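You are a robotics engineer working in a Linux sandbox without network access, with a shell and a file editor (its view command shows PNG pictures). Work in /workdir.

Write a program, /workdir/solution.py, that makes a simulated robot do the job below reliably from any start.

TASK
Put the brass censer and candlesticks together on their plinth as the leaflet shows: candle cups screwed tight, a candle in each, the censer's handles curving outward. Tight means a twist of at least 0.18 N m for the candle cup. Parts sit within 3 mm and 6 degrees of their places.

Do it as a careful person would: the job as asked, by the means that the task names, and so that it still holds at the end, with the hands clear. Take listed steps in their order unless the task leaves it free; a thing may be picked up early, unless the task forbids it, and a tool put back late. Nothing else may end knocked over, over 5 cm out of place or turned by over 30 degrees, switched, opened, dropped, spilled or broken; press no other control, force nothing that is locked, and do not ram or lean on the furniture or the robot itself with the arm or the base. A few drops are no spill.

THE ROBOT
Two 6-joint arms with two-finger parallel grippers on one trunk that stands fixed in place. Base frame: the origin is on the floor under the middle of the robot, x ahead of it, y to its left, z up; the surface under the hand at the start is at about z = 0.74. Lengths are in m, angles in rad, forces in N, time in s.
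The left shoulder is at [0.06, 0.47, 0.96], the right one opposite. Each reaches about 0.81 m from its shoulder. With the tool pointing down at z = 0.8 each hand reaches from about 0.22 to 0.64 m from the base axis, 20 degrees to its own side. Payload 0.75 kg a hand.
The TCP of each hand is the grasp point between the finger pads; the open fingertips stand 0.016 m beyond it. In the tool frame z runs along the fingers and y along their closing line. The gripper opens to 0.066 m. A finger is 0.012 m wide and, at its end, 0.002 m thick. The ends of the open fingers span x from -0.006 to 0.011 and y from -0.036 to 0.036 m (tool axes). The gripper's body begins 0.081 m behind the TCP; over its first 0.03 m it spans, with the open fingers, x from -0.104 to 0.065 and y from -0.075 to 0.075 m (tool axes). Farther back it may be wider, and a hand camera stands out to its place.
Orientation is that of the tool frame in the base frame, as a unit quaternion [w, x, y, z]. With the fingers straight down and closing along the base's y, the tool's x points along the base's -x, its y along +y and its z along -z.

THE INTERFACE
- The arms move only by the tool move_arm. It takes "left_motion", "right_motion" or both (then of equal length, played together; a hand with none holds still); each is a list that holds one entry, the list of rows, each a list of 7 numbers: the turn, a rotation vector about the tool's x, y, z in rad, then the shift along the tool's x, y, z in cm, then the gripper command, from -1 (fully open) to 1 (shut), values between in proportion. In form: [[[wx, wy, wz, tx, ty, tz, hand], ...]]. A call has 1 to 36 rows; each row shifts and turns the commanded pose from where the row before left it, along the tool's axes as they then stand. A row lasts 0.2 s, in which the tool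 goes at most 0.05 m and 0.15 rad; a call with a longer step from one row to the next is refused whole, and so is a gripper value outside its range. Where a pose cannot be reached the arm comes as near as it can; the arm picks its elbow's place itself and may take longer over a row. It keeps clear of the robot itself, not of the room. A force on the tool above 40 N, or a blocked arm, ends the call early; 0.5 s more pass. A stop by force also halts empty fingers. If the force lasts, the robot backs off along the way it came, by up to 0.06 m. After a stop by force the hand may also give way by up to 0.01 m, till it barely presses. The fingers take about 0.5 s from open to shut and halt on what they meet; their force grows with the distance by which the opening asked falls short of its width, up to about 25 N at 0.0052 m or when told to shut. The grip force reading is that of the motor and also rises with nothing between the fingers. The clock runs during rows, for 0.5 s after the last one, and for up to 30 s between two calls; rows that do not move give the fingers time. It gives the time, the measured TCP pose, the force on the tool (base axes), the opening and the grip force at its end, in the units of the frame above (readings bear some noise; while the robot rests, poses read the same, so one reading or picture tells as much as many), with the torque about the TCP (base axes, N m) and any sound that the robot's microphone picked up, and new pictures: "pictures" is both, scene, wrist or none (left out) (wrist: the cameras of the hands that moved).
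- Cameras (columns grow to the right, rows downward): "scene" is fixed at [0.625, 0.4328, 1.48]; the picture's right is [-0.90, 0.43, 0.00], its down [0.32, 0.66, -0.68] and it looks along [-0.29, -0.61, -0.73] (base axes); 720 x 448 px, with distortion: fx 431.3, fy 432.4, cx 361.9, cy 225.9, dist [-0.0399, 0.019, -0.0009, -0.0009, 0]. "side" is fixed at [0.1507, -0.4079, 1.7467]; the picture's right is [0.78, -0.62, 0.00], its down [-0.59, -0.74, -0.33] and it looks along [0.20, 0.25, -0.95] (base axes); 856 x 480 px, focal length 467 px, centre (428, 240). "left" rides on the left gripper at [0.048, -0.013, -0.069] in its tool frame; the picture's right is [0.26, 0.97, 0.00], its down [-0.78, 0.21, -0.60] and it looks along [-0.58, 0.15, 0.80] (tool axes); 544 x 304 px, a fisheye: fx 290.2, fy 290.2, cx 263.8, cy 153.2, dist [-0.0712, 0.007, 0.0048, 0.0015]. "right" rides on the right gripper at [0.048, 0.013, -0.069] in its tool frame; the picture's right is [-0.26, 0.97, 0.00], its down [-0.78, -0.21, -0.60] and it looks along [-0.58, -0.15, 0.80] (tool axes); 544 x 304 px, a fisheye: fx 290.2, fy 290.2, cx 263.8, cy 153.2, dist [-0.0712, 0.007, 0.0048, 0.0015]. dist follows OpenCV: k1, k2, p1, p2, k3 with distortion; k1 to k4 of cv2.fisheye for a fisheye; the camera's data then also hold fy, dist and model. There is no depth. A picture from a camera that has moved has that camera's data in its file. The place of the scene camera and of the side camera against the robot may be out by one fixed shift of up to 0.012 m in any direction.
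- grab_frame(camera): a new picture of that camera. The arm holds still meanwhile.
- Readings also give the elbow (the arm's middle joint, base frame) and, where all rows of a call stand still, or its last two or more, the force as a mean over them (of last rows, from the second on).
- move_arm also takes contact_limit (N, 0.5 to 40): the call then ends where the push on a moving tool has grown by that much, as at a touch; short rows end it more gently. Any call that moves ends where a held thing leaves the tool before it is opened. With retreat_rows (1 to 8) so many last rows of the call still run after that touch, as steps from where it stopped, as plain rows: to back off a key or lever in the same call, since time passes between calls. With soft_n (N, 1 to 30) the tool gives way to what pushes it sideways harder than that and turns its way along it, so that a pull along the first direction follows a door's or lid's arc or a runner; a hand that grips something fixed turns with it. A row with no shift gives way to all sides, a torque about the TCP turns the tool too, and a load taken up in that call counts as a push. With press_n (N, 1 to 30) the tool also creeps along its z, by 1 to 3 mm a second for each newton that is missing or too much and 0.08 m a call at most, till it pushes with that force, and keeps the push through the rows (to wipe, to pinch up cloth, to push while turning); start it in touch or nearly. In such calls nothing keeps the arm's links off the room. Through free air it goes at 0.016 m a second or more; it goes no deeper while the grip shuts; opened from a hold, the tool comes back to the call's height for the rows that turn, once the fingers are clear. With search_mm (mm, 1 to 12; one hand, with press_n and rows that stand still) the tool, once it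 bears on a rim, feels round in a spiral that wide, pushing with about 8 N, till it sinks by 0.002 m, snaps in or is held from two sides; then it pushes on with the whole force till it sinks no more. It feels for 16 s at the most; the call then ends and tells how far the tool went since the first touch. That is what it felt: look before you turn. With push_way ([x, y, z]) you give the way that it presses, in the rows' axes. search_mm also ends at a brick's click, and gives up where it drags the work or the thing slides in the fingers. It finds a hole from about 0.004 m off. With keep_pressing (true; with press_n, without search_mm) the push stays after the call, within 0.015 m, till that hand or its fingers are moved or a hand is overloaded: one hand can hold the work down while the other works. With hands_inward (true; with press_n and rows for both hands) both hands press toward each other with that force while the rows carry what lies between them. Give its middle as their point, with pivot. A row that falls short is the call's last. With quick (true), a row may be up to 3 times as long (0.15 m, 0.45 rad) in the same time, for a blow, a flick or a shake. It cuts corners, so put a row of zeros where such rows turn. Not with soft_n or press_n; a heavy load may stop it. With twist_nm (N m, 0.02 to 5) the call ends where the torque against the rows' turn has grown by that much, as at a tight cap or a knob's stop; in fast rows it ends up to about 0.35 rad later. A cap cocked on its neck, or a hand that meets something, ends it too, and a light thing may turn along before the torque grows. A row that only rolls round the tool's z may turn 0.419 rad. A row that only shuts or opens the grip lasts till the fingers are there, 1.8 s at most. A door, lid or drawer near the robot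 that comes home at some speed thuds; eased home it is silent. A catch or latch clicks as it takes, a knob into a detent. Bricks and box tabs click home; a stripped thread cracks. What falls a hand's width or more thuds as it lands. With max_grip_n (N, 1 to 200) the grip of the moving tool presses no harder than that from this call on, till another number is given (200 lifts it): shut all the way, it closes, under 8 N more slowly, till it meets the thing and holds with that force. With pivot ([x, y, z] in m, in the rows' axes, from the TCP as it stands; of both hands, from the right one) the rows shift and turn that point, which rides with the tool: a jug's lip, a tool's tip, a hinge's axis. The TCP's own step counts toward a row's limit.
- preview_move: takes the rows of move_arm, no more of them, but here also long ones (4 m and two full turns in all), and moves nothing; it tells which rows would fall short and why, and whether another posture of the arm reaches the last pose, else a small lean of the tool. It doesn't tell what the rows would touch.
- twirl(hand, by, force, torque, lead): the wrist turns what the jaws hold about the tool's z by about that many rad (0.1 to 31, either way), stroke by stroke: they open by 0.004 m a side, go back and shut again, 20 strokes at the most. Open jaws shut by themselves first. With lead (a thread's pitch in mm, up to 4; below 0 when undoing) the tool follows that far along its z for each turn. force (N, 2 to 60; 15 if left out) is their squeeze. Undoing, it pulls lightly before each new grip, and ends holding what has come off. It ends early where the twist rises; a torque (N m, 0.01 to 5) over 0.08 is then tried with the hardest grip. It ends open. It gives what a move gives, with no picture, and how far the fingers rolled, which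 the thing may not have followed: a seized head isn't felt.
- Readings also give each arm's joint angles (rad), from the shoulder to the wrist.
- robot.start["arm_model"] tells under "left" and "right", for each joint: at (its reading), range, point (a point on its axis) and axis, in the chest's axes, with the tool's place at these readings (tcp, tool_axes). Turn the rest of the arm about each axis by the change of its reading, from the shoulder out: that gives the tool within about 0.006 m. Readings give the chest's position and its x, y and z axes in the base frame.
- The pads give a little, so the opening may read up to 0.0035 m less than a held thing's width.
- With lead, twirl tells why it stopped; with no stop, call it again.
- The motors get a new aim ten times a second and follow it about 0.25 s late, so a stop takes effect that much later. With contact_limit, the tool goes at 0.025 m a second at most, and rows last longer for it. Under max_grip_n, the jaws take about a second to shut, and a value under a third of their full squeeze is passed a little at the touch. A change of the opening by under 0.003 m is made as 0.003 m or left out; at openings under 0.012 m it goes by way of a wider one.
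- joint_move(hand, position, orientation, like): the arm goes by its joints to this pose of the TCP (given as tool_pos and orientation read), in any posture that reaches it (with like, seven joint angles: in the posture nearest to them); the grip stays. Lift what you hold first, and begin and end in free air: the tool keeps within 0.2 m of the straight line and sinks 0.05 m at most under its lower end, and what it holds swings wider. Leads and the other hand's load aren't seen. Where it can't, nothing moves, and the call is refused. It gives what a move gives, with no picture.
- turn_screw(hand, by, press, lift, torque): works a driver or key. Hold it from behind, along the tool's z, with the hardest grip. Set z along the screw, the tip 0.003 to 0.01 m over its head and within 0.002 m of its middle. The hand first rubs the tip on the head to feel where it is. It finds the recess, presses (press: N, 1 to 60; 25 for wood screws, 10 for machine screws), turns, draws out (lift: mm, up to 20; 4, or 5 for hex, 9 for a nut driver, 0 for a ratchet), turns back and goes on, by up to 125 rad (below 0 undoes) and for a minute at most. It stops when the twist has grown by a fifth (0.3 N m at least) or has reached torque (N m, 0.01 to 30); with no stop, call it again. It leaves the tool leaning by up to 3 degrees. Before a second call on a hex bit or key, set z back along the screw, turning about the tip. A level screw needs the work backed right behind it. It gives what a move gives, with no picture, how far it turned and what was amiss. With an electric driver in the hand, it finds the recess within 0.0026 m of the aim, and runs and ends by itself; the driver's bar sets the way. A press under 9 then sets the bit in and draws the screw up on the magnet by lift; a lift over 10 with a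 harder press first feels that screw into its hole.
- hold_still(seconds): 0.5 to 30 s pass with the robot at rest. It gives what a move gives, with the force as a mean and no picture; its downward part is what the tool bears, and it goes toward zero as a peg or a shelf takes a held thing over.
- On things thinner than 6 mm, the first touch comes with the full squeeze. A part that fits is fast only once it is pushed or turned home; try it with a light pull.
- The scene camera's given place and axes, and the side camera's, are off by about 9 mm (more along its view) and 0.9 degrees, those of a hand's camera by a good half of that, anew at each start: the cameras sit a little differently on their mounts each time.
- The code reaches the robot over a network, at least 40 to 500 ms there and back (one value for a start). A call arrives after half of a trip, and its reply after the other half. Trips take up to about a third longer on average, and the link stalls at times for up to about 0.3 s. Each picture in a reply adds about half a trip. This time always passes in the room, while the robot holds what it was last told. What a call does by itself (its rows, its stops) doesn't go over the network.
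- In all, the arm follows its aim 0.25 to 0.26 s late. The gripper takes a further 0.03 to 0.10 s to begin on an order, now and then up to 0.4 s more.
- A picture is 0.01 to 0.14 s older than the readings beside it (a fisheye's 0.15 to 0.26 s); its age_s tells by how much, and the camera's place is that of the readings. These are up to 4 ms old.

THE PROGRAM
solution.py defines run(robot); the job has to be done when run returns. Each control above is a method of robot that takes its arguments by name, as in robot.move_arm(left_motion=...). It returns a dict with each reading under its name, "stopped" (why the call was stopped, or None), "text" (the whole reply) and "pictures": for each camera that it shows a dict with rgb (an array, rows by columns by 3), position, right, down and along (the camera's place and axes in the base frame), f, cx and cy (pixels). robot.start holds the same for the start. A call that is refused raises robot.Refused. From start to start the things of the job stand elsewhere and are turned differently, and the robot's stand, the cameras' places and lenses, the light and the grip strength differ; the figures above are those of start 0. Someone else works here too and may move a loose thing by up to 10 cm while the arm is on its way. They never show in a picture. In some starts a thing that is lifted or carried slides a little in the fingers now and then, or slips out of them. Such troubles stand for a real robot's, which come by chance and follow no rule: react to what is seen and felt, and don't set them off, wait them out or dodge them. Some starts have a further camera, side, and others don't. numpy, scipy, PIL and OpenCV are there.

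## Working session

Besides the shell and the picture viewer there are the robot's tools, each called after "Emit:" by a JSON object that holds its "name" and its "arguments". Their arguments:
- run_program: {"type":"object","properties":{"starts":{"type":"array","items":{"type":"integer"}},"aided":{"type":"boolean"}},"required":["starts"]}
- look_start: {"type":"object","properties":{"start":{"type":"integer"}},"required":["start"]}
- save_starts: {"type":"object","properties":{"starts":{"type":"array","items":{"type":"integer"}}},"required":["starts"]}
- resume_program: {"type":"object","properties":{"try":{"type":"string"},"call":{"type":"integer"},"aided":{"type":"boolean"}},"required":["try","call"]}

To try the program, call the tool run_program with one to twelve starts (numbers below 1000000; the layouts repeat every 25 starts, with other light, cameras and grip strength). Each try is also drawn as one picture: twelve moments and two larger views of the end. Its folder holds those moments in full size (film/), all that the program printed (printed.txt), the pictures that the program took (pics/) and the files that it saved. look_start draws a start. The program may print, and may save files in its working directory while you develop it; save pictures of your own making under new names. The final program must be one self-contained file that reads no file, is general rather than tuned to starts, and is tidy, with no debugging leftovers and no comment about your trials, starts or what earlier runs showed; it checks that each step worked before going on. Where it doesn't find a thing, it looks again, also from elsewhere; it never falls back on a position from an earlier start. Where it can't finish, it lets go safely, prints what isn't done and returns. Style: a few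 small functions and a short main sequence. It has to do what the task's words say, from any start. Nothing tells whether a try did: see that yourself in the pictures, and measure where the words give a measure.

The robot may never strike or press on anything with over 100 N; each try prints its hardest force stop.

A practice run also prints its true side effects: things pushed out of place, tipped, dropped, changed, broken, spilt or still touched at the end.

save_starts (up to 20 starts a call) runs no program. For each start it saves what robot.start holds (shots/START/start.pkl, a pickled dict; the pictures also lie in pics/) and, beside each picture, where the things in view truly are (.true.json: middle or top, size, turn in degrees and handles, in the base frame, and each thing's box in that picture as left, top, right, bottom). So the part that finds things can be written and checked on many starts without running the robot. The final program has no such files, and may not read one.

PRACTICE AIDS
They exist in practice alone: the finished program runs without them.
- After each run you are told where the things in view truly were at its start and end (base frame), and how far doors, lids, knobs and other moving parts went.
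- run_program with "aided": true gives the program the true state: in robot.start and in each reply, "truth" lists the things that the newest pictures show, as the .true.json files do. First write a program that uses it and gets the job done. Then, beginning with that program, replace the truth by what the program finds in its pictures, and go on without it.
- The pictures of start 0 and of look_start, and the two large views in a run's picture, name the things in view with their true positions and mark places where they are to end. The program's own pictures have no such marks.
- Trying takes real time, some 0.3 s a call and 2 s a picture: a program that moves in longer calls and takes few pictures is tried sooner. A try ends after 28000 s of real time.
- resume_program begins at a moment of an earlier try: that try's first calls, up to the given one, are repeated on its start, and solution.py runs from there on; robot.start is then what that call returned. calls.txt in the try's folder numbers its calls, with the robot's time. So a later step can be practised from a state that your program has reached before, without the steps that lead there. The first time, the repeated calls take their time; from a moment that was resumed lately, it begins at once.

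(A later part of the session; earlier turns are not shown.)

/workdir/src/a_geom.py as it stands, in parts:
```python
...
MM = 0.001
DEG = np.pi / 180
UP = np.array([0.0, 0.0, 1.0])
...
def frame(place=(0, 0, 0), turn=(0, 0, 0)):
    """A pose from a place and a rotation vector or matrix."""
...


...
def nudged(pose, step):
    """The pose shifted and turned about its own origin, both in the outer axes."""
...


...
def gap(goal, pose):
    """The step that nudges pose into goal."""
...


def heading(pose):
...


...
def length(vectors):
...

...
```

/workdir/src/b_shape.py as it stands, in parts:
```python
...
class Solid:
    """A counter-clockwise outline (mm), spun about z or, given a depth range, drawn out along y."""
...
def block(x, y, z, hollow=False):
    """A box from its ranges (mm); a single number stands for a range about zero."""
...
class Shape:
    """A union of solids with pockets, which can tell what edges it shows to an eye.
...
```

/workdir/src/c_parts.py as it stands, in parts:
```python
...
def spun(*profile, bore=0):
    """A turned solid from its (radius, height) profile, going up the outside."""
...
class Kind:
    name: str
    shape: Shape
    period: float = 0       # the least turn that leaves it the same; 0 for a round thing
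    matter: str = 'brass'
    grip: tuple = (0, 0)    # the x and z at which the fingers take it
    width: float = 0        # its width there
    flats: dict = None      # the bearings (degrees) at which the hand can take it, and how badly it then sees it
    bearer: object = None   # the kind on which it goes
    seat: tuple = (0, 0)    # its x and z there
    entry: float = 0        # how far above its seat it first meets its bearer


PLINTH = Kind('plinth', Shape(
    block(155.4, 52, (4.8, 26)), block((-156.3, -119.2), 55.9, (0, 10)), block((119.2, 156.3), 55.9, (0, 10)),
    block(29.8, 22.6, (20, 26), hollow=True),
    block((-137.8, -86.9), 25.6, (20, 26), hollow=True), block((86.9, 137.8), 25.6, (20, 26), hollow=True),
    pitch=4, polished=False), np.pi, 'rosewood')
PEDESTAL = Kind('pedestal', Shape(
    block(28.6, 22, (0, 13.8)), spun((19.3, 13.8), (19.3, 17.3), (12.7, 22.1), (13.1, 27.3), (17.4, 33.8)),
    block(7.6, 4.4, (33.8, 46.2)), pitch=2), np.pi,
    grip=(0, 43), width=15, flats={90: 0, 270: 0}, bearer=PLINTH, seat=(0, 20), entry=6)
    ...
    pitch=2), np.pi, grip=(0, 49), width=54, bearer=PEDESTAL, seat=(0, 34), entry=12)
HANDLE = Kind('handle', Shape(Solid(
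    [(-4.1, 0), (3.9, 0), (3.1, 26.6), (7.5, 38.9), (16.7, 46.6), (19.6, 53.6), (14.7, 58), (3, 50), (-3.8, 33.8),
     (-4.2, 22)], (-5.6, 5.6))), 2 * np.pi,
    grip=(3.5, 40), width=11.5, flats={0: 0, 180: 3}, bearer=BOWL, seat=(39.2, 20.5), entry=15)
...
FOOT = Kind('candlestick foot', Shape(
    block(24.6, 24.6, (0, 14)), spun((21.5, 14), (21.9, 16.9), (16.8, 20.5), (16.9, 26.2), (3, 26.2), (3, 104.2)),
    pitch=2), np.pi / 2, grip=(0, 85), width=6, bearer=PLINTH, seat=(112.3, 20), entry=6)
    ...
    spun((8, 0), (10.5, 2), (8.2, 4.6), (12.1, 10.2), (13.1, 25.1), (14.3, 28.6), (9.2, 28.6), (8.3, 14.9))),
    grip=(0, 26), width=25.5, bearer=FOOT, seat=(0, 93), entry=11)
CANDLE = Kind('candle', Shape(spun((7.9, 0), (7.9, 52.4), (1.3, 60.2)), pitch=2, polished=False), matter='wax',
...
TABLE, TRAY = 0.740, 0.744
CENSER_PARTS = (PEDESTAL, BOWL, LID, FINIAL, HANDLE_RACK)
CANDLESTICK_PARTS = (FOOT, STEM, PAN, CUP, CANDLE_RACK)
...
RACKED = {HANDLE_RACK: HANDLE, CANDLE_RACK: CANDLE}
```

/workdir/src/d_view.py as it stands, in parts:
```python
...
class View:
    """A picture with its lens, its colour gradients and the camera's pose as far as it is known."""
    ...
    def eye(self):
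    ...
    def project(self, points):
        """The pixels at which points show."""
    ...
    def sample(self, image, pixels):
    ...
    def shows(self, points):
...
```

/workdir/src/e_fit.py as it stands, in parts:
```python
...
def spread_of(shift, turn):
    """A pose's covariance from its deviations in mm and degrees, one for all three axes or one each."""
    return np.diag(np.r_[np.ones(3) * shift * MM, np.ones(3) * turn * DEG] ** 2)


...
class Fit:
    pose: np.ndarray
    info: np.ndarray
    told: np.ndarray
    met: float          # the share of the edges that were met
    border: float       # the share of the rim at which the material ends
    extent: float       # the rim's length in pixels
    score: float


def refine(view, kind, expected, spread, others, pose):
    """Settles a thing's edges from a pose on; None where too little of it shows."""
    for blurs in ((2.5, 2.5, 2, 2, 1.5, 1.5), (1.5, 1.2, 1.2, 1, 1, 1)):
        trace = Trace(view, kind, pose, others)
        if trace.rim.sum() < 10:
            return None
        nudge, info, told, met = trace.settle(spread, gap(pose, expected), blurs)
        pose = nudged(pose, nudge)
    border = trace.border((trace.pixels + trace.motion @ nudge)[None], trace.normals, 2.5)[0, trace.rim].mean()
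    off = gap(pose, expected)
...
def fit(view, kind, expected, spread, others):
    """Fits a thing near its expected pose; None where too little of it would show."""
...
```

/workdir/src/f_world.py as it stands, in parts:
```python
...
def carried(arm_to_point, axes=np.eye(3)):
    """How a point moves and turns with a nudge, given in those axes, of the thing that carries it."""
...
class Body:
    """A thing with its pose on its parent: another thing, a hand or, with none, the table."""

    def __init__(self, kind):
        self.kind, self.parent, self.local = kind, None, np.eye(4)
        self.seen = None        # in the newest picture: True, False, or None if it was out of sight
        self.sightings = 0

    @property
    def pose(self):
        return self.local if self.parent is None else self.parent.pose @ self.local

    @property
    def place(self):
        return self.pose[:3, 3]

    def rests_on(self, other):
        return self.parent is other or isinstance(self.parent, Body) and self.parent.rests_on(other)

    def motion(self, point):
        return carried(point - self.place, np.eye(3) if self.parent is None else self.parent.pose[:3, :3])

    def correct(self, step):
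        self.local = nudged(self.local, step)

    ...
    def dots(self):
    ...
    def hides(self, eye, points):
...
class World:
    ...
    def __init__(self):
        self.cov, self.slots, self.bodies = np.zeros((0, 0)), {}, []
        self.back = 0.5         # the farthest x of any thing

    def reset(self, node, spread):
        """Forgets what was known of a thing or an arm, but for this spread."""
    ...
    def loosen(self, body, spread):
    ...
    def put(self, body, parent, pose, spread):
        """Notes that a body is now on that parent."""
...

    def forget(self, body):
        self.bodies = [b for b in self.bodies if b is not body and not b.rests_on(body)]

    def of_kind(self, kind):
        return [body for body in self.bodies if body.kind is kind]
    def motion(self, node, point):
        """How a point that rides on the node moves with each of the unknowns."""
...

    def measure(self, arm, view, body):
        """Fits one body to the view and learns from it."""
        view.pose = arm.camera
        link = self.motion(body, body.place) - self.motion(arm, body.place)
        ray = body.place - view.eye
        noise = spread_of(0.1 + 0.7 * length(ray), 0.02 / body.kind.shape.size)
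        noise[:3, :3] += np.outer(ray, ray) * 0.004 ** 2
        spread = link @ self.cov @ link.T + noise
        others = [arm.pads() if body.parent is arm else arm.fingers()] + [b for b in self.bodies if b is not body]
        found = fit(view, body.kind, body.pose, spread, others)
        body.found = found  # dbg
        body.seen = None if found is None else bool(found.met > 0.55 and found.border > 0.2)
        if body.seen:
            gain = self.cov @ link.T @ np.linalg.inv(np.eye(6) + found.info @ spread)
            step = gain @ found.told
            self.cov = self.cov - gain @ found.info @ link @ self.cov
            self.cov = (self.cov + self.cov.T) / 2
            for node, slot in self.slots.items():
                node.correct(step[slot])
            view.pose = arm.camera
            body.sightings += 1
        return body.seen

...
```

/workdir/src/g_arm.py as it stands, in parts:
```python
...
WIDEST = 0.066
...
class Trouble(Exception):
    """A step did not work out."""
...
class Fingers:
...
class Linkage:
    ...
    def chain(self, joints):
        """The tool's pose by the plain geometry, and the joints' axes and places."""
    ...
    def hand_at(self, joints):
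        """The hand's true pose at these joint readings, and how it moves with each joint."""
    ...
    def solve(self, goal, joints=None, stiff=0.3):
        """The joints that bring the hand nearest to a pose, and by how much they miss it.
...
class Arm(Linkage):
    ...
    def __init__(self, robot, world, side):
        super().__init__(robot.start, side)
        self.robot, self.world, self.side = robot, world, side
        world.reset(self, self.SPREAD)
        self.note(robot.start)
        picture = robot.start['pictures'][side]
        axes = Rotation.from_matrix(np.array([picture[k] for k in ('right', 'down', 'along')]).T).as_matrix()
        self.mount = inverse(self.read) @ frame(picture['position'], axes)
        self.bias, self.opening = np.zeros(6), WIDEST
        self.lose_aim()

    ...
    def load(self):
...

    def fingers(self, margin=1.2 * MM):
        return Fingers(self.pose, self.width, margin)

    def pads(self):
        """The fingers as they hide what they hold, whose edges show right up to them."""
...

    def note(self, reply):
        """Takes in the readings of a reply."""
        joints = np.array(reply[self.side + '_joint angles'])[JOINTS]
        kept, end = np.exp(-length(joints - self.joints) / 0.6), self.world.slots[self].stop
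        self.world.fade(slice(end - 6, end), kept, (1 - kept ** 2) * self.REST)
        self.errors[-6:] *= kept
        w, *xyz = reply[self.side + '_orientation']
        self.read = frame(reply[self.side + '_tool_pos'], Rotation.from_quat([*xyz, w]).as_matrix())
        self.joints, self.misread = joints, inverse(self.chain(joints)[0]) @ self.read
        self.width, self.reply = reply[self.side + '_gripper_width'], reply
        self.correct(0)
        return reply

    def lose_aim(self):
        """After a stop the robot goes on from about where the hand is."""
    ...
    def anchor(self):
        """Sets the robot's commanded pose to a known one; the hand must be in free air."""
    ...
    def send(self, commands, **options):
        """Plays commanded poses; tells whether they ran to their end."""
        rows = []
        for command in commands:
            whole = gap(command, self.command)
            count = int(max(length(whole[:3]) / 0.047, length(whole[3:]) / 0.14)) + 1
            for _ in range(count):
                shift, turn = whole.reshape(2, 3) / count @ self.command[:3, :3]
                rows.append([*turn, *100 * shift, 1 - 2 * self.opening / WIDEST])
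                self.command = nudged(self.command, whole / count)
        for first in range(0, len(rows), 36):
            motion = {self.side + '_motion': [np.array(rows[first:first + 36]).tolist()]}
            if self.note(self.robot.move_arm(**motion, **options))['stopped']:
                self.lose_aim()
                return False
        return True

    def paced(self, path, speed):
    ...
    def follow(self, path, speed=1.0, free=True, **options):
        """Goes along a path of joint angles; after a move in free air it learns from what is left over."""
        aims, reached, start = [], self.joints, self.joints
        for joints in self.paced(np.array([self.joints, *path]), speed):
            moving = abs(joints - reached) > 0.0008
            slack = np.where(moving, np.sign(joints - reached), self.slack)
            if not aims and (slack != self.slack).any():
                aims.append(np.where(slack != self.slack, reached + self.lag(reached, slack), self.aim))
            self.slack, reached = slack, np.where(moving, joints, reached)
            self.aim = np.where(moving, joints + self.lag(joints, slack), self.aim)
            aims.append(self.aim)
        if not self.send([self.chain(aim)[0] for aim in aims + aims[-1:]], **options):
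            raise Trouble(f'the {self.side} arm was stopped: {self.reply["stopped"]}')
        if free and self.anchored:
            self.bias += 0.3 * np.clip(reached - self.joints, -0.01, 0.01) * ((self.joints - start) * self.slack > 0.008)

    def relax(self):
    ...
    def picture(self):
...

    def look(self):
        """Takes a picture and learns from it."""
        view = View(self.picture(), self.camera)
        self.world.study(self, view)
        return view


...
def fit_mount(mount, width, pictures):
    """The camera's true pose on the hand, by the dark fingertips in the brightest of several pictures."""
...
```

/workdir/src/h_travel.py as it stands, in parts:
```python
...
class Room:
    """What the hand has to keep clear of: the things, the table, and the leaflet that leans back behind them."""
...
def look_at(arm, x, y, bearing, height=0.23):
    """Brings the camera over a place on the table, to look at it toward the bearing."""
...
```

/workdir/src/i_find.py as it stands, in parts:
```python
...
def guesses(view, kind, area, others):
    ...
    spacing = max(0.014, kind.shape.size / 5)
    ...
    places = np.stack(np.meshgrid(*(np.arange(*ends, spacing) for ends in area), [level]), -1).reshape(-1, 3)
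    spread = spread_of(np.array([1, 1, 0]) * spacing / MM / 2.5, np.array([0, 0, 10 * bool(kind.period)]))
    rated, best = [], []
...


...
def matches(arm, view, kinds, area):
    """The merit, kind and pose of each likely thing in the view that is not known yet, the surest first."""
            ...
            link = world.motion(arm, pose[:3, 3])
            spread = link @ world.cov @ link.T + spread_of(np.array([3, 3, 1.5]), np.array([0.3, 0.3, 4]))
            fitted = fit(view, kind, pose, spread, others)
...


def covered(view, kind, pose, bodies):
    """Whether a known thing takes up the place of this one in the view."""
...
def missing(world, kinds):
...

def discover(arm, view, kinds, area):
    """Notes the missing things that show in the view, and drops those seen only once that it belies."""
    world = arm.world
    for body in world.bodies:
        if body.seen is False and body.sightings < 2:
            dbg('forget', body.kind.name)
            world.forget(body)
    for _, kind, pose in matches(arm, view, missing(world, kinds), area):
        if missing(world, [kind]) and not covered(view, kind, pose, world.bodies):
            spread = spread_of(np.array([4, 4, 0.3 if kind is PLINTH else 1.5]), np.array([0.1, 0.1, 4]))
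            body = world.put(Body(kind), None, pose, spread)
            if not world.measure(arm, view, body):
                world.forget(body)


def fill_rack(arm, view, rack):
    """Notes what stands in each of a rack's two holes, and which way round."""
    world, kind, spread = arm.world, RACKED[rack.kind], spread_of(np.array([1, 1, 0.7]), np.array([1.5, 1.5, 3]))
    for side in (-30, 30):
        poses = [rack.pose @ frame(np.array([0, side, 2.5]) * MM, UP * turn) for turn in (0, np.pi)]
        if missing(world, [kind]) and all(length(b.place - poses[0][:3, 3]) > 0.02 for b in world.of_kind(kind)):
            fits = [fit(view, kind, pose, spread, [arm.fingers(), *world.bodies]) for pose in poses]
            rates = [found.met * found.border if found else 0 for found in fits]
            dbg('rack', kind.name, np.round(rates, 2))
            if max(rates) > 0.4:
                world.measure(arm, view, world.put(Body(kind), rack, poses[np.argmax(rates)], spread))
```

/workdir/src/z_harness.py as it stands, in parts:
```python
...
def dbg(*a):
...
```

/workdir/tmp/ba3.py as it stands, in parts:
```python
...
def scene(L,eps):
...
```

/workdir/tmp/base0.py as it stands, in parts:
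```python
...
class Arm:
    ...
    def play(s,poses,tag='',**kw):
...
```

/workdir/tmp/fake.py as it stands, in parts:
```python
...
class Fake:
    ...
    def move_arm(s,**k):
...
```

```bash
cd /workdir && cat runs/018*/dbg.txt | grep -v "  line\|  down\|look r\|hover\|travel" | sed -E 's/ +/ /g; s/\[ /[/g' | cut -c1-210 | tail -42; cat tmp/slide2.py
```

```text
[1225] roll cup [2.45 2. 95.4 ] j [750. 878. 738. 14. 1531. -733.] lag [1. -8. 4. 2. -7. 21.] w 24.5 M [-0.17, 0.32, 0.06] F [13.7, 12.4, 12.3] None
[1226] roll cup [1.84 1.9 95.22] j [752. 878. 738. 14. 1531. -33.] lag [-1. -8. 4. 2. -7. 23.] w 24.5 M [0.09, 0.25, 0.04] F [-4.9, -5.4, 3.9] None
[1227] roll cup [1.64 1.68 94.93] j [752. 880. 737. 16. 1532. 672.] lag [-1. -10. 5. 0. -8. 21.] w 24.5 M [0.05, 0.24, 0.07] F [2.3, 1.6, 7.5] None
[1228] roll cup [1.05 1.81 94.83] j [752. 880. 737. 16. 1531. 1374.] lag [-1. -10. 5. 0. -7. 21.] w 24.5 M [-0.02, 0.19, 0.06] F [0.7, 1.1, 5.8] None
[1229] roll cup [0.87 2. 94.73] j [752. 880. 737. 16. 1527. 2075.] lag [-1. -10. 5. 0. -3. 23.] w 24.5 M [0.05, 0.22, 0.04] F [-6.6, -4.9, 2.9] None
[1230] roll cup [0.59 2.11 94.63] j [752. 881. 733. 16. 1531. 2780.] lag [-1. -11. 9. 0. -7. 20.] w 24.5 M [-0.02, 0.37, 0.03] F [-1.6, -1.4, 3.5] None
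[1231] looked cup [0.3 1.1 94.65] j [752. 881. 733. 14. 1531. 2780.] lag [-1. -11. 9. 2. -7. 20.] w 24.5 M [-0.04, 0.3, 0.04] F [-1.3, -2.8, 4.2] None
[1233] open cup [0.5 1.11 94.9 ] j [752. 881. 731. 12. 1531. 2773.] lag [1. -35. 9. 2. -8. 11.] w 34.6 M [0.08, 0.04, -0.07] F [-0.5, -0.9, -2.4] None
[1236] shut cup [0.98 2.19 94.88] j [752. 880. 737. 14. 1529. -2817.] lag [1. -34. 3. 0. -6. 17.] w 24.6 M [0.01, -0.18, 0.0] F [0.8, -0.1, 0.1] None
[1237] looked cup [0.26 1.29 94.67] j [752. 880. 737. 14. 1529. -2817.] lag [1. -34. 3. 0. -6. 17.] w 24.6 M [0.0, -0.15, 0.02] F [0.4, 0.7, -0.1] None
[1238] pressed cup [0.41 1.28 94.51] j [752. 878. 738. 12. 1525. -2817.] lag [1. -4. 2. 2. -2. 17.] w 24.6 M [-0.01, 0.21, 0.01] F [2.7, 2.8, 7.9] None
[1239] roll cup [1.29 2.29 94.23] j [750. 880. 737. 12. 1527. -2142.] lag [3. -6. 3. 2. -4. 27.] w 24.5 M [-0.23, 0.21, 0.05] F [12.5, 10.2, 12.5] None
[1240] roll cup [1.89 2.65 94.07] j [750. 880. 740. 12. 1525. -1436.] lag [3. -6. 0. 2. -2. 23.] w 24.5 M [0.09, -0.24, 0.06] F [0.8, 0.2, 7.7] None
[1241] roll cup [2.28 2.28 93.79] j [750. 880. 740. 12. 1527. -735.] lag [3. -6. 0. 2. -4. 24.] w 24.5 M [-0.14, 0.38, 0.05] F [12.8, 12.4, 12.9] None
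[1242] roll cup [1.87 1.87 93.72] j [752. 880. 740. 12. 1529. -31.] lag [1. -6. 0. 2. -6. 22.] w 24.5 M [0.12, 0.25, 0.05] F [-6.2, -6.7, 4.1] None
[1243] roll cup [1.53 1.82 93.52] j [752. 880. 738. 12. 1529. 668.] lag [1. -6. 2. 2. -6. 26.] w 24.5 M [0.22, 0.07, 0.07] F [-14.9, -13.5, 0.8] None
[1244] roll cup [1.48 1.43 93.56] j [754. 883. 735. 12. 1531. 1372.] lag [-1. -9. 5. 2. -8. 24.] w 24.5 M [0.24, -0.01, 0.04] F [-14.7, -14.1, 2.4] None
[1245] roll cup [1.06 1.46 93.36] j [754. 883. 735. 12. 1531. 2077.] lag [-1. -9. 5. 2. -8. 21.] w 24.5 M [0.05, 0.25, 0.05] F [-13.6, -13.4, 1.4] None
[1246] roll cup [1.16 1.88 93.14] j [752. 887. 726. 12. 1534. 2775.] lag [1. -13. 14. 2. -11. 25.] w 24.5 M [-0.06, 0.37, 0.03] F [6.0, 5.8, 7.9] None
[1247] looked cup [0.34 0.86 92.63] j [752. 887. 728. 10. 1534. 2775.] lag [1. -13. 12. 4. -11. 25.] w 24.5 M [-0.06, 0.32, 0.03] F [4.9, 5.5, 8.0] None
[1249] open cup [0.8 0.99 92.29] j [752. 887. 730. 9. 1531. 2761.] lag [1. -35. 5. 1. -5. 18.] w 34.6 M [-0.08, 0.28, 0.0] F [14.8, 13.1, 2.5] None
[1252] shut cup [1.09 1.95 94.49] j [752. 885. 728. 9. 1536. -2817.] lag [1. -33. 7. 1. -10. 17.] w 24.6 M [0.07, -0.22, 0.02] F [-13.2, -11.4, -0.4] None
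[1253] looked cup [0.45 1.35 94.16] j [752. 885. 728. 9. 1536. -2817.] lag [1. -33. 7. 1. -10. 17.] w 24.6 M [0.08, -0.29, 0.03] F [-11.4, -10.8, -0.6] None
[1254] pressed cup [0.93 1.98 93.79] j [752. 883. 731. 10. 1529. -2820.] lag [1. -4. 4. 0. -3. 20.] w 24.6 M [-0.05, -0.15, -0.02] F [-8.6, -7.1, 4.7] None
[1255] roll cup [1.56 2.03 93.81] j [750. 887. 726. 10. 1534. -2145.] lag [3. -8. 9. 0. -8. 28.] w 24.5 M [-0.15, 0.04, 0.07] F [2.6, 1.9, 10.9] None
[1256] roll cup [2.06 2.02 93.69] j [752. 885. 730. 7. 1532. -1438.] lag [1. -6. 5. 3. -6. 23.] w 24.5 M [0.15, -0.17, 0.04] F [-2.2, -2.5, 6.2] None
[1257] roll cup [1.87 2.23 93.21] j [752. 885. 730. 9. 1534. -731.] lag [1. -6. 5. 1. -8. 19.] w 24.5 M [0.05, 0.17, 0.05] F [-5.9, -5.4, 5.8] None
[1258] roll cup [1.43 2.46 92.94] j [756. 888. 726. 7. 1538. -52.] lag [-3. -9. 9. 3. -12. 42.] w 25.0 M [0.03, 0.18, 0.31] F [0.5, 1.4, 8.5] None
[1259] roll cup [0.66 2.88 93.33] j [757. 883. 733. 10. 1532. 674.] lag [-4. -4. 2. 0. -6. 18.] w 20.2 M [-0.3, 0.29, 0.06] F [12.6, 13.0, 13.5] None
[1260] STOP move_arm stopped in row 3 (right hand): the torque grew by the amount asked; the commanded pose is now the measured one
[1260] roll cup [-0.25 2.8 93.44] j [757. 883. 735. 9. 1532. 845.] lag [0. 0. 0. 0. 0. 0.] w 19.5 M [0.18, -0.3, -0.13] F [-9.0, -8.1, -1.5] stopped in row 3 (right hand): the torque grew by the amount asked; t
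[1261] looked cup [-1.62 1.83 93.7 ] j [757. 883. 733. 10. 1534. 840.] lag [0. 0. 2. -1. -2. 5.] w 19.5 M [0.16, -0.2, -0.04] F [-7.8, -8.8, -2.6] None
[1262] relaxed cup [-1.5 1.72 93.79] j [757. 880. 738. 10. 1529. 838.] lag [1. -32. 2. 0. -3. 6.] w 19.5 M [-0.25, 0.34, -0.09] F [21.2, 19.9, -0.1] None
[1263] more cup [-1.67 1.95 93.8 ] j [759. 876. 745. 9. 1525. 853.] lag [-1. -28. -5. 1. 1. 21.] w 19.5 M [-0.28, 0.36, 0.17] F [13.9, 12.7, -2.7] None
[1264] more cup [-1.9 1.95 93.79] j [759. 876. 747. 10. 1524. 876.] lag [-1. -28. -7. 0. 2. 28.] w 19.5 M [-0.38, 0.23, 0.21] F [20.2, 19.5, -0.4] None
[1265] STOP move_arm stopped in row 3 (right hand): the held thing left the tool; the commanded pose is now the measured one
[1265] more cup [-1.95 2.86 97.32] j [757. 869. 749. 16. 1520. 916.] lag [0. 0. 0. 0. 0. 0.] w 0.0 M [0.15, -0.31, -0.02] F [-10.8, -9.2, -3.4] stopped in row 3 (right hand): the held thing left the tool; the c
[1266] more cup [-2.21 3.12 97.5 ] j [757. 869. 749. 16. 1522. 944.] lag [0. 0. 0. 0. -2. 2.] w 0.0 M [0.16, -0.24, 0.0] F [-12.2, -11.5, -3.6] None
[1267] more cup [-2.1 3.25 97.69] j [757. 869. 747. 16. 1522. 972.] lag [0. 0. 2. 0. -2. 4.] w 0.0 M [0.13, -0.24, 0.01] F [-12.8, -10.8, -3.9] None
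[1268] more cup [-2.02 3.37 97.78] j [757. 869. 745. 16. 1522. 1004.] lag [0. 0. 4. 0. -2. 2.] w 0.0 M [0.08, -0.17, 0.0] F [-9.8, -9.0, -2.6] None
[1273] end cup [-2.19 7.12 101.79] j [757. 829. 663. 16. 1595. 1009.] lag [1. 21. -24. 0. 16. -1.] w 40.0 M [0.3, -0.15, -0.01] F [-15.7, -14.6, -5.1] None
[1275] end cup [-2.19 7.12 101.79] j [712. 974. 340. 17. 1745. 967.] lag [-1. 15. -10. 4. 5. -1.] w 40.0 M [0.1, -0.27, -0.08] F [-11.7, -10.6, -2.4] None
from ba3 import *
looks,eps,PS=pickle.load(open('/workdir/tmp/ba3.pkl','rb'))
def ev(f,S):
    A=np.eye(6)+f.info@S;return .5*(f.told@S@np.linalg.solve(A,f.told)-np.linalg.slogdet(A)[1])
R={};cases={'none':np.zeros(6),'z2':[0,0,2,0,0,0],'z5':[0,0,5,0,0,0],'x1.5':[1.5,0,0,0,0,0],'r4':[0,0,0,0,4,0]}
for L in looks:
    if L['file'].startswith('old'): continue
    v,bs=scene(L,eps);H=L['cam']@L['hand']
    for b in bs:
        if eps[b.e]['inhand']:
            others=[Fingers(H,max(L['width'],b.kind.width*MM)+1.2*MM,0)]+[o for o in bs if o is not b]
            piv=apply(b.pose,np.array([b.kind.grip[0],0,b.kind.grip[1]])*MM);C=carried(b.place-piv,H[:3,:3])
            tight=C@spread_of(.3,.35)@C.T;wide=tight+C@spread_of(np.array([2.5,.2,4]),np.array([.3,5,.3]))@C.T
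            for c,d in cases.items():
                p=nudged(b.pose,-C@(np.array(d)/U));a=fit(v,b.kind,p,tight,others);w=fit(v,b.kind,p,wide,others)
                if a and w: R.setdefault((b.kind.name,c),[]).append([a.met,ev(w,wide)-ev(w,tight),length((a.pose[:3,3]-b.place)[:2])*1e3,length((w.pose[:3,3]-b.place)[:2])*1e3,abs(a.pose[2,3]-b.place[2])*1e3,abs(w.pose[2,3]-b.place[2])*1e3])
for k in sorted({k[0] for k in R}):
    print(k,len(R[k,'none']),'met',np.percentile(np.array(R[k,'none'])[:,0],[0,50]))
    for c in cases:
        a=np.array(R[k,c]);print('   %5s gain %s  tight xy %.1f z %.1f | wide xy %.1f (max %.1f) z %.1f (max %.1f)'%(c,np.percentile(a[:,1],[0,25,50,90,100]).round(),np.median(a[:,2]),np.median(a[:,4]),np.median(a[:,3]),a[:,3].max(),np.median(a[:,5]),a[:,5].max()))
```

```bash
cd /workdir && tail -3 runs/016*/printed.txt runs/018*/printed.txt runs/014*/printed.txt; grep -h "closed" runs/01[4-6]*/dbg.txt | cut -c1-40 | tr '\n' ' '; python - <<'E'
import re
p='/workdir/src/c_parts.py';s=open(p).read()
s=s.replace("""    block(28.6, 22, (0, 13.8)), spun((19.3, 13.8), (19.3, 17.3), (12.7, 22.1), (13.1, 27.3), (17.4, 33.8)),
    block(7.6, 4.4, (33.8, 46.2)), pitch=2)""","""    block(28.9, 21.9, (0, 13.2)), spun((18.5, 13.2), (19.7, 17.1), (12.7, 22), (12.9, 27.2), (17.5, 33.7)),
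    block(7.7, 4.6, (33.7, 46.3)), pitch=2)""")
s=s.replace("""Shape(Solid(
    [(-4.1, 0), (3.9, 0), (3.1, 26.6), (7.5, 38.9), (16.7, 46.6), (19.6, 53.6), (14.7, 58), (3, 50), (-3.8, 33.8),
     (-4.2, 22)], (-5.6, 5.6))), 2 * np.pi,""","""Shape(block(4.2, 4.8, (0, 13.7)), Solid(
    [(-4, 13.7), (4, 13.7), (4, 27.7), (8.6, 39.3), (18.2, 47.2), (20.1, 54.3), (15.4, 57.7), (3.6, 49.9),
     (-3.1, 33.7)], (-5.7, 5.7))), 2 * np.pi,""")
s=s.replace("block(24.6, 24.6, (0, 14)), spun((21.5, 14), (21.9, 16.9), (16.8, 20.5), (16.9, 26.2), (3, 26.2), (3, 104.2)),","block(24.8, 24.8, (0, 14.2)), spun((21.3, 14.2), (21.7, 17.6), (16.6, 20.8), (17.1, 25.9), (3, 25.9), (3, 103.9)),")
open(p,'w').write(s)
E
sed -n 1,40p tmp/ba3.py; cat tmp/looks.py | head -30
```

```text
[97] closed 15.699999999999998 25.2 [-0. [150] closed 52.0 25.2 [-0.64  1.12 -0.1 [188] closed 11.0 25.0 [ 0.02 -0.16 -0.2 [232] closed 11.0 25.0 [ 0.14  0.66 -0.2 [234] closed 11.0 25.3 [-0.39  0.33 -0.0 [271] closed 5.1000000000000005 25.4 [ 0 [317] closed 19.0 24.8 [ 0.48 -0.12  0.5 [363] closed 6.1000000000000005 24.9 [ 0 [403] closed 6.199999999999999 25.3 [-0. [448] closed 6.199999999999999 24.7 [-0. [488] closed 6.199999999999999 25.0 [ 0. [532] closed 27.4 24.8 [ 0.81 -0.78  3.6 [569] closed 27.4 25.3 [ 0.1  -0.18  0.0 [658] closed 25.4 24.5 [0.01 0.66 0.43 0 [696] closed 25.4 24.4 [ 0.2   0.24 -0.0 [784] closed 57.3 24.9 [-0.36 -0.13  0.1 [826] closed 55.699999999999996 24.7 [ 0 [952] closed 57.099999999999994 24.9 [-0 [989] closed 56.199999999999996 25.0 [ 0 [1035] closed 24.6 24.8 [-1.3  -1.13  0. [1070] closed 24.299999999999997 25.0 [  from looks import *
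import scipy.sparse as sp, scipy.sparse.linalg as spl, os
exec(open('/workdir/tmp/spec3.py').read())
P0={n:s[0].copy() for n,s in SPEC.items()}
def build():
    SHd={}
    for n,(p,f,_) in SPEC.items():
        s=f(p);s.edges();KINDS[n].shape=s;SHd[n]=[]
        for e in np.eye(len(p)):
            for h in (1e-5,-1e-5):
                t=f(p+h*e)
                if t.all_edges.shape==s.all_edges.shape and t.bands.shape==s.bands.shape: break
            else: t=s
            t.real=s.real;SHd[n].append((t,h))
    return SHd
def gather(runs):
    looks,eps=[],[]
    for r in runs:
        folder=glob.glob(f'/workdir/runs/{r}*')[0];marks=[int(f[-8:-4]) for f in glob.glob(folder+'/state_*.pkl')];cur={};prev={};cyc=None
        for d in all_looks([r]):
            c=sum(m<d['n'] for m in marks)
            if c!=cyc: cur={};cyc=c
            if r=='018' and 1174<d['n']<1270 or r=='016' and 236<d['n']<260: continue
            if not any(b[2] for b in d['bodies']): continue
            L=dict(file=d['file'],lens=d['lens'],png=d['png'],cam=d['camera'].copy(),cam0=d['camera'],hand=inverse(d['camera'])@d['hand'],width=d['width'],eps=[],prev=None,hidden=[])
            p=prev.get(d['side'])
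            if p is not None and d['n']-p[1]<8: L['prev']=p[0];L['rel']=inverse(looks[p[0]]['cam0'])@d['before']
            prev[d['side']]=(len(looks),d['n'])
            held=any(b[3]=='hand' for b in d['bodies'])
            for i,(nm,pose,seen,par,loc) in enumerate(d['bodies']):
                key=(i,nm);e=cur.get(key);inhand=par=='hand'
                if par is None and length(pose[:3,3]-loc[:3,3])>1e-6: cur.pop(key,None);continue
                p2=inverse(d['camera'])@pose if inhand else pose
                if e is None or eps[e]['inhand']!=inhand or length(eps[e]['pose0'][:3,3]-p2[:3,3])>.008 or inhand and eps[e]['side']!=d['side']:
                    z=None
                    if not inhand:
                        if par is None: z=.74 if nm=='plinth' or length(pose[:2,3]-[.278,-.04])<.02 else .744
                        elif d['bodies'][par][0].endswith('rack'): z=.747 if nm=='candle' else .7465
                        else: z=SEATZ.get(nm)
                        if z and abs(z-pose[2,3])>.006: z=None
from lk import *
def all_looks(runs):
    L=[]
    for r in runs:
        for f in sorted(glob.glob(f'/workdir/runs/{r}*/look_*.pkl')):
            d=pickle.load(open(f,'rb'));d['file']=f;L.append(d)
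    return L
def crop_of(f,i,over=True,n=370):
    d,v,h,bs=load_look(f);b=bs[i];u=v.project(b.dots);c=(u.min(0)+u.max(0))/2;w=max(u.max(0)-u.min(0))*.58+4;sc=n/(2*w)
    M=np.array([[sc,0,n/2-sc*c[0]],[0,sc,n/2-sc*c[1]]])
    im=cv2.warpAffine(bgr(v.lens,'',1,.7),M,(n,n),flags=cv2.INTER_CUBIC)
    if over:
        t=Trace(v,b.kind,b.pose,[getattr(b,'pads',h)]+[o for o in bs if o is not b],most=1000)
        for q,r in zip(t.pixels@M[:,:2].T+M[:,2],t.rim): cv2.circle(im,(int(round(q[0])),int(round(q[1]))),1,(0,255,0) if r else (255,160,0),-1)
    cv2.putText(im,f.split('/')[-2][:3]+':'+f[-8:-4],(3,14),0,.5,(0,255,255));return im
def best_views(L,name,count=4):
    C=[]
    for d in L:
        v=View.__new__(View);v.lens=d['lens'];v.pose=d['camera'];v.size=np.array([544,304]);h=Fingers(d['hand'],d['width'],0)
        for i,(nm,pose,seen,par,loc) in enumerate(d['bodies']):
            if nm==name and seen:
                k=KINDS[nm];P=apply(pose,k.shape.dots);r=v.eye-apply(pose,k.shape.middle)
                vis=(v.shows(P)&~h.hides(v.eye,P)).mean()
                C.append((vis**3/length(r),np.degrees(np.arctan2(r[2],length(r[:2]))),d['file'],i,par))
    out=[]
    for lo,hi in ((0,50),(50,62),(62,74),(74,91))[:count]:
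        c=[x for x in C if lo<=x[1]<hi] or C
        out.append(max(c,key=lambda x:x[0]))
    return out
if __name__=='__main__':tail: option used in invalid context -- 3
```

```bash
cd /workdir && for r in 014 016 018; do tail -n 2 runs/$r*/printed.txt; done; cat > tmp/null.py <<'E'
from ba3 import *
looks,eps,PS=pickle.load(open('/workdir/tmp/ba3.pkl','rb'))
R={};rng=np.random.default_rng(0)
for L in looks[::2]:
    if L['file'].startswith('old'): continue
    v,bs=scene(L,eps);H=L['cam']@L['hand']
    for b in bs:
        if length(b.place-v.eye)>.26: continue
        ih=eps[b.e]['inhand']
        others=[Fingers(H,max(L['width'],b.kind.width*MM)+1.2*MM,0) if ih else Fingers(H,L['width'],1.2*MM)]+[o for o in bs if o is not b]
        S=spread_of(.4,.4) if ih else spread_of(1.5,1.)
        a=fit(v,b.kind,b.pose,S,others)
        if a: R.setdefault((b.kind.name,'true'),[]).append([a.met,a.border])
        if ih or not a: continue
        for d in (10,25,60):
            t=rng.uniform(0,7);a=fit(v,b.kind,nudged(b.pose,np.r_[np.cos(t)*d*MM,np.sin(t)*d*MM,0,0,0,0]),S,others)
            if a: R.setdefault((b.kind.name,d),[]).append([a.met,a.border])
for k in sorted({k[0] for k in R}):
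    a=np.array(R[k,'true'])*100;print('%-17s n%3d met %s border %s'%(k,len(a),np.percentile(a[:,0],[0,3,10,50]).round(),np.percentile(a[:,1],[0,3,10,50]).round()),end=' | ')
    for d in (10,25,60):
        a=np.array(R.get((k,d),[[0,0]]));print(d,'%.2f/%.2f/%.2f'%(((a[:,0]>.55)&(a[:,1]>.2)).mean(),((a[:,0]>.45)&(a[:,1]>.4)).mean(),((a[:,0]>.5)&(a[:,0]*a[:,1]>.3)).mean()),end=' ')
    print()
E
cd tmp && time python null.py
```

```text
real 370 s, cpu 17 s, calls 234
real 1600 s, cpu 45 s, calls 869
real 589 s, cpu 10 s, calls 185
bowl              n 46 met [64. 66. 68. 74.] border [61. 68. 76. 91.] | 10 0.60/0.66/0.63 25 0.04/0.04/0.04 60 0.00/0.00/0.00 
candle            n 11 met [73. 73. 74. 79.] border [49. 50. 53. 80.] | 10 0.64/0.55/0.55 25 0.18/0.27/0.18 60 0.38/0.38/0.38 
candle cup        n 40 met [59. 62. 64. 71.] border [41. 55. 64. 84.] | 10 0.59/0.64/0.59 25 0.00/0.00/0.00 60 0.14/0.14/0.14 
candle rack       n 15 met [62. 62. 65. 74.] border [80. 81. 82. 94.] | 10 0.79/0.93/0.79 25 0.09/0.09/0.09 60 0.00/0.00/0.00 
candlestick foot  n 68 met [24. 57. 68. 74.] border [ 5. 48. 71. 89.] | 10 0.43/0.63/0.44 25 0.00/0.06/0.00 60 0.05/0.05/0.05 
drip pan          n 75 met [61. 63. 66. 75.] border [63. 75. 79. 93.] | 10 0.77/0.79/0.77 25 0.02/0.00/0.00 60 0.00/0.00/0.00 
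finial            n 15 met [67. 67. 68. 74.] border [70. 71. 72. 86.] | 10 0.67/0.67/0.67 25 0.00/0.14/0.14 60 0.00/0.00/0.00 
handle            n 49 met [26. 29. 34. 77.] border [ 7. 14. 25. 92.] | 10 0.60/0.57/0.54 25 0.08/0.08/0.08 60 0.04/0.04/0.04 
handle rack       n 27 met [68. 68. 69. 80.] border [75. 80. 82. 95.] | 10 0.60/0.60/0.60 25 0.04/0.22/0.04 60 0.00/0.00/0.00 
lid               n 38 met [48. 55. 61. 69.] border [ 0. 25. 33. 83.] | 10 0.43/0.61/0.54 25 0.00/0.13/0.00 60 0.00/0.00/0.00 
pedestal          n 28 met [67. 67. 70. 75.] border [26. 44. 57. 86.] | 10 0.54/0.54/0.54 25 0.00/0.07/0.00 60 0.00/0.00/0.00 
plinth            n 51 met [70. 72. 77. 83.] border [58. 77. 82. 92.] | 10 0.86/0.90/0.88 25 0.14/0.25/0.14 60 0.06/0.06/0.06 
stem              n 32 met [45. 61. 63. 68.] border [43. 50. 57. 72.] | 10 0.69/0.92/0.77 25 0.00/0.00/0.00 60 0.00/0.00/0.00 
real	0m41.162s
user	0m41.080s
sys	0m0.192s
```

```bash
cd /workdir && python - <<'E'
def sub(p,a,b,n=1):
    p='/workdir/src/'+p;s=open(p).read();assert s.count(a)>=1,(p,a);open(p,'w').write(s.replace(a,b) if n==0 else s.replace(a,b,n))
sub('c_parts.py',"    grip=(0, 26), width=25.5, bearer=FOOT, seat=(0, 93), entry=11)","    grip=(0, 18), width=25.5, bearer=FOOT, seat=(0, 98), entry=6.5, thread=4.6)")
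sub('c_parts.py',"    entry: float = 0        # how far above its seat it first meets its bearer\n","""    entry: float = 0        # how far above its seat it first meets its bearer
    thread: float = 0       # how far it is screwed down from its seat

    @property
    def pinch(self):
        return np.array([self.grip[0], 0, self.grip[1]]) * MM
""")
sub('e_fit.py',"""    score: float

""","""    score: float

    @property
    def good(self):
        return bool(self.met > 0.55 and self.border > 0.2)

    def evidence(self, spread):
        \"\"\"The picture's log-likelihood if the expected pose has this spread.\"\"\"
        mixed = np.eye(6) + self.info @ spread
        return (self.told @ spread @ np.linalg.solve(mixed, self.told) - np.linalg.slogdet(mixed)[1]) / 2

""")
sub('f_world.py',"""        self.sightings = 0
""","""        self.sightings, self.misses = 0, 0
""")
sub('f_world.py',"""    def rests_on(self, other):""","""    @property
    def root(self):
        return self.parent.root if isinstance(self.parent, Body) else self

    def rests_on(self, other):""")
sub('f_world.py',"""        self.back = 0.5         # the farthest x of any thing
""","""        self.back = 0.5         # the farthest x of any thing
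        self.lost = {}          # for each kind, where one was when it went missing
""")
sub('f_world.py',"""    def forget(self, body):
""","""    def forget(self, body):
        if body.sightings > 1:
            self.lost[body.kind] = body.place
""")
s=open('/workdir/src/f_world.py').read()
i=s.index('    def measure(');j=s.index('            gain = ')
s=s[:i]+'''    def expect(self, arm, view, body):
        """How a body's pose before the camera moves with the unknowns, its spread, and what may hide the body."""
        view.pose = arm.camera
        link = self.motion(body, body.place) - self.motion(arm, body.place)
        ray = body.place - view.eye
        noise = spread_of(0.1 + 0.7 * length(ray), 0.02 / body.kind.shape.size)
        noise[:3, :3] += np.outer(ray, ray) * 0.004 ** 2
        others = [arm.pads() if body.parent is arm else arm.fingers()] + [b for b in self.bodies if b is not body]
        return link, link @ self.cov @ link.T + noise, others

    def allow(self, arm, view, body, shift):
        """Loosens a body by the spread shift if the view shows that it has moved."""
        _, tight, others = self.expect(arm, view, body)
        wide = tight + body.motion(body.place) @ shift @ body.motion(body.place).T
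        found = fit(view, body.kind, body.pose, wide, others)
        if found and found.good and found.evidence(wide) - found.evidence(tight) > 15:
            dbg('MOVED', body.kind.name, gap(found.pose, body.pose) * U, round(found.evidence(wide) - found.evidence(tight)))
            self.loosen(body, shift)

    def measure(self, arm, view, body):
        """Fits one body to the view and learns from it."""
        link, spread, others = self.expect(arm, view, body)
        found = fit(view, body.kind, body.pose, spread, others)
        body.found = found  # dbg
        body.seen = found and found.good
        body.misses = 0 if body.seen else body.misses + (found is not None)
        if body.seen:
'''+s[j:]
open('/workdir/src/f_world.py','w').write(s)

sub('g_arm.py','''        """Plays commanded poses; tells whether they ran to their end."""''','''        """Plays commanded poses; tells whether they ran to their end without meeting the twist asked for."""''')
sub('g_arm.py','''            if self.note(self.robot.move_arm(**motion, **options))['stopped']:
                self.lose_aim()
                return False
        return True
''','''            stopped = self.note(self.robot.move_arm(**motion, **options))['stopped']
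            if stopped:
                self.lose_aim()
            if self.load and not self.holds(self.load.kind):
                dropped = self.load
                self.world.forget(dropped)
                raise Trouble(f'the {dropped.kind.name} has left the fingers')
            if stopped and 'torque' not in stopped:
                raise Trouble(f'the {self.side} arm was {stopped}')
            if stopped:
                return False
        return True
''')
sub('g_arm.py','''    def fingers(self, margin''','''    @property
    def twist(self):
        """The torque against a clockwise turn of the hand, the wrist's own friction included."""
        return -self.read[:3, 2] @ self.reply[self.side + '_moment']

    def holds(self, kind):
        return -min(5, kind.width / 2) < self.width / MM - kind.width < 3.5

    def fingers(self, margin''')
sub('g_arm.py','''        if not self.send([self.chain(aim)[0] for aim in aims + aims[-1:]], **options):
            raise Trouble(f'the {self.side} arm was stopped: {self.reply["stopped"]}')
        if free and self.anchored:
            self.bias += 0.3 * np.clip(reached - self.joints, -0.01, 0.01) * ((self.joints - start) * self.slack > 0.008)
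''','''        ended = self.send([self.chain(aim)[0] for aim in aims + aims[-1:]], **options)
        if free and self.anchored:
            went = (self.joints - start) * self.slack > 0.008
            self.bias += 0.3 * np.clip(reached - self.joints, -0.01, 0.01) * went
        return ended

    def dip(self, depth):
        """Lowers the hand by the shoulder alone, since every other joint jerks it aside."""
        self.follow([self.joints + np.eye(6)[1] * depth / -self.hand_at(self.joints)[1][2, 1]], 0.2, free=False)
''')
sub('g_arm.py','''    def look(self):
        """Takes a picture and learns from it."""
        view = View(self.picture(), self.camera)
''','''    def look(self, watched=None):
        """Takes a picture and learns from it; what is held may have slid, and what is watched may have been moved."""
        view = View(self.picture(), self.camera)
        if self.load:
            self.world.allow(self, view, self.load, self.play(spread_of((2.5, 0.2, 4), (0.3, 5, 0.3))))
        if watched:
            self.world.allow(self, view, watched.root, spread_of((6, 6, 0.3), (0.1, 0.1, 5)))
''')
sub('g_arm.py','''    def note(self, reply):''','''    def play(self, spread):
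        """The spread of the load's pose in the hand, from that of its slide and swivel at the pinch."""
        swing = carried(-self.load.local[:3, :3] @ self.load.kind.pinch)
        return swing @ spread @ swing.T

    def note(self, reply):''')
E
cat > src/j_search.py <<'E'
# ---------------------------------------------------------------- searching

@dataclass
class Ground:
    """A part of the table with the kinds that stand there and the places (x, y, bearing) to look at it from."""
    side: str
    kinds: tuple
    area: tuple
    lookouts: tuple


MIDDLE = Ground('right', (PLINTH,), ((0.17, 0.72), (-0.45, 0)),
                ((0.36, -0.2, 0), (0.44, -0.2, 80), (0.48, -0.22, -10), (0.42, -0.25, -80)))
DARK_TRAY = Ground('right', CENSER_PARTS, ((0.17, 0.72), (-0.78, -0.35)),
                   ((0.40, -0.53, -90), (0.42, -0.56, 90), (0.45, -0.56, 0), (0.32, -0.56, 170)))
RED_TRAY = Ground('left', CANDLESTICK_PARTS, ((0.17, 0.72), (-0.12, 0.36)),
                  ((0.40, -0.06, -70), (0.37, 0.1, 0), (0.44, 0.1, -90), (0.51, 0.11, -10), (0.43, 0.13, 70)))
GROUNDS = (MIDDLE, DARK_TRAY, RED_TRAY)


def ground_round(place, kind):
    """The ground within a hand's length of a place."""
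    x, y = place[:2]
    side, ahead = ('left', -40) if y > -0.06 else ('right', 30 if y > -0.4 else 0)
    return Ground(side, (kind,), ((x - 0.14, x + 0.14), (y - 0.14, y + 0.14)),
                  [(x, y, ahead + turn) for turn in (0, 70, -70)])


def park(arm):
    y = 0.3 if arm.side == 'left' else -0.42
    if length(arm.place - [0.313, y, TABLE + 0.23]) > 0.03:
        look_at(arm, 0.40, y, 0)


def tune(arm):
    """Learns where an arm's camera sits, and leaves the arm parked."""
    arm.anchor()
    pictures = []
    for bearing in (50, -50, 0):
        look_at(arm, 0.40, 0.2 if arm.side == 'left' else -0.35, bearing * DEG)
        pictures.append(arm.picture())
    arm.mount, share = fit_mount(arm.mount, arm.width, pictures)
    dbg('tuned', arm.side, arm.bias * 1000, share)
    arm.tuned = True
    park(arm)


def search(arm, ground, kinds, rounds=3):
    """Looks over a ground, from ever new places, until all of the kinds are found and seen twice."""
    world, draws = arm.world, np.random.default_rng(len(arm.world.slots))
    for scatter in np.arange(rounds)[:, None] * [0.02, 0.03, 25]:
        for x, y, bearing in ground.lookouts + draws.normal(size=(len(ground.lookouts), 3)) * scatter:
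            look_at(arm, x, y, bearing * DEG)
            discover(arm, arm.look(), kinds, ground.area)
            if not missing(world, kinds) and all(b.sightings > 1 for b in world.bodies if b.kind in kinds):
                return


def inspect_rack(arm, rack):
    """Looks along a rack from close by to note what stands in it."""
    kind = RACKED[rack.kind]
    for turn in sorted((90, -90, 60, -120), key=lambda turn: -np.cos(heading(rack.pose) + turn * DEG))[:3]:
        if missing(arm.world, [kind]):
            look_at(arm, *rack.place[:2], heading(rack.pose) + turn * DEG, 0.15)
            view = arm.look(rack)
            for side in (-30, 30) if rack.seen else ():
                recognise(arm, view, kind, rack, frame(np.array([0, side, 2.5]) * MM))
    if rack.misses > 1:
        arm.world.forget(rack)


def bare_places(arm):
    """Places between the arms round which the pictures show only flat table or tray, and known things."""
    world, cell = arm.world, 0.004
    grid = np.stack(np.meshgrid(np.arange(0.15, 0.56, cell), np.arange(-0.2, 0.2, cell), [TABLE + 0.002]), -1)[:, :, 0]
    points, shown, rough = grid.reshape(-1, 3), False, False
    for x, y, bearing in ((0.33, 0.0, -90), (0.36, -0.02, -20), (0.30, 0.0, -150)):
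        look_at(arm, x, y, bearing * DEG)
        view = arm.look()
        slope = length(np.concatenate([cv2.blur(s, (3, 3)) for s in view.slopes], -1)) / (view.colour.sum(-1) + 60)
        odd = np.uint8((slope > 0.022) | (cv2.blur(view.matter['wood'] + view.matter['cloth'], (7, 7)) < 0.5))
        for body in world.bodies:
            cv2.fillConvexPoly(odd, hull := cv2.convexHull(np.int32(view.project(body.dots))), 0)
            cv2.polylines(odd, [hull], True, 0, 13)
        clear = view.shows(points) & ~arm.fingers(4 * MM).hides(view.eye, points) & (length(points - view.eye) < 0.45)
        odd = view.sample(cv2.dilate(odd, np.ones((3, 3))), view.project(grid)).ravel() > 0
        shown, rough = shown | clear, rough | clear & odd
    room = cv2.distanceTransform(np.pad(np.uint8(shown & ~rough).reshape(grid.shape[:2]), 1), cv2.DIST_L2, 5)
    np.savez('bare.npz', shown=shown.reshape(grid.shape[:2]), rough=rough.reshape(grid.shape[:2]), room=room)  # dbg
    return grid[(room[1:-1, 1:-1] * cell > 0.042) & (grid[..., 0] > Room(world).dots[:, 0].min() - 0.01)]


E
python - <<'E'
def sub(p,a,b,n=1):
    p='/workdir/src/'+p;s=open(p).read();assert s.count(a)>=1,(p,a);open(p,'w').write(s.replace(a,b) if n==0 else s.replace(a,b,n))
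sub('g_arm.py',"        self.bias, self.opening = np.zeros(6), WIDEST\n","        self.bias, self.opening, self.tuned = np.zeros(6), WIDEST, False\n")
sub('e_fit.py',"np.r_[np.ones(3) * shift * MM, np.ones(3) * turn * DEG] ** 2","np.r_[np.full(3, MM) * shift, np.full(3, DEG) * turn] ** 2")
s=open('/workdir/src/i_find.py').read()
i=s.index('def discover(')
s=s[:i]+'''def discover(arm, view, kinds, area):
    """Notes the missing things that show in the view, and drops the loose ones that are not there after all."""
    world = arm.world
    for body in world.bodies:
        laden = body.root.kind is PLINTH and any(b.parent is body.root for b in world.bodies)
        if body.misses >= min(2, body.sightings) and body.seen is False and not laden:
            dbg('forget', body.kind.name)
            world.forget(body)
    for _, kind, pose in matches(arm, view, missing(world, kinds), area):
        if missing(world, [kind]) and not covered(view, kind, pose, world.bodies):
            spread = spread_of((4, 4, 0.3 if kind is PLINTH else 1.5), (0.1, 0.1, 4))
            body = world.put(Body(kind), None, pose, spread)
            if not world.measure(arm, view, body):
                world.forget(body)


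def recognise(arm, view, kind, parent, seat):
    """Notes a missing part if it stands at this pose on the parent, and which way round."""
    world, spread = arm.world, spread_of((1, 1, 0.7 + kind.thread / 2), (1.5, 1.5, 3))
    poses = [parent.pose @ seat @ frame(turn=UP * turn) for turn in (0, np.pi)]
    if missing(world, [kind]) and all(length(b.place - poses[0][:3, 3]) > 0.02 for b in world.of_kind(kind)):
        fits = [fit(view, kind, pose, spread, [arm.fingers(), *world.bodies]) for pose in poses]
        rates = [found.met * found.border if found else 0 for found in fits]
        dbg('recognise', kind.name, np.round(rates, 2))
        if max(rates) > 0.4:
            world.measure(arm, view, world.put(Body(kind), parent, poses[np.argmax(rates)], spread))


'''
s=s.replace("spread_of(np.array([3, 3, 1.5]), np.array([0.3, 0.3, 4]))","spread_of((3, 3, 1.5), (0.3, 0.3, 4))").replace("np.array([0, 0, 10 * bool(kind.period)])","(0, 0, 10 * bool(kind.period))")
open('/workdir/src/i_find.py','w').write(s)
E
grep -n "stopped" runs/01[3-8]*/dbg.txt | cut -c1-220 | head; grep -h STOP runs/*/dbg.txt | cut -d' ' -f3- | cut -c1-200 | sort | uniq -c | head
```

```text
runs/014_start0/dbg.txt:218:[234] STOP move_arm stopped in row 7 (right hand): the held thing left the tool; the commanded pose is now the measured one
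runs/014_start0/dbg.txt:236:    raise Trouble(f'the {self.side} arm was stopped: {self.reply["stopped"]}')
runs/014_start0/dbg.txt:237:<run_path>.Trouble: the right arm was stopped: stopped in row 7 (right hand): the held thing left the tool; the commanded pose is now the measured one
runs/016_start0/dbg.txt:14:[237] STOP move_arm stopped in row 1 (right hand): the held thing left the tool; the commanded pose is now the measured one
runs/017_start0/dbg.txt:26:stopped: the grip shut on nothing
runs/018_start0/dbg.txt:157:[1260] STOP move_arm stopped in row 3 (right hand): the torque grew by the amount asked; the commanded pose is now the measured one
runs/018_start0/dbg.txt:158:[1260] roll cup [-0.25  2.8  93.44] j [ 757.  883.  735.    9. 1532.  845.] lag [0. 0. 0. 0. 0. 0.] w 19.5 M [0.18, -0.3, -0.13] F [-9.0, -8.1, -1.5] stopped in row 3 (right hand): the torque 
runs/018_start0/dbg.txt:164:[1265] STOP move_arm stopped in row 3 (right hand): the held thing left the tool; the commanded pose is now the measured one
runs/018_start0/dbg.txt:165:[1265] more cup [-1.95  2.86 97.32] j [ 757.  869.  749.   16. 1520.  916.] lag [0. 0. 0. 0. 0. 0.] w 0.0 M [0.15, -0.31, -0.02] F [-10.8, -9.2, -3.4] stopped in row 3 (right hand): the held t
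      1 move_arm stopped in row 1 (right hand): the held thing left the tool; the commanded pose is now the measured one
      1 move_arm stopped in row 3 (right hand): the held thing left the tool; the commanded pose is now the measured one
      1 move_arm stopped in row 3 (right hand): the torque grew by the amount asked; the commanded pose is now the measured one
      1 move_arm stopped in row 7 (right hand): the held thing left the tool; the commanded pose is now the measured one
      1 twirl the grip shut on nothing
```

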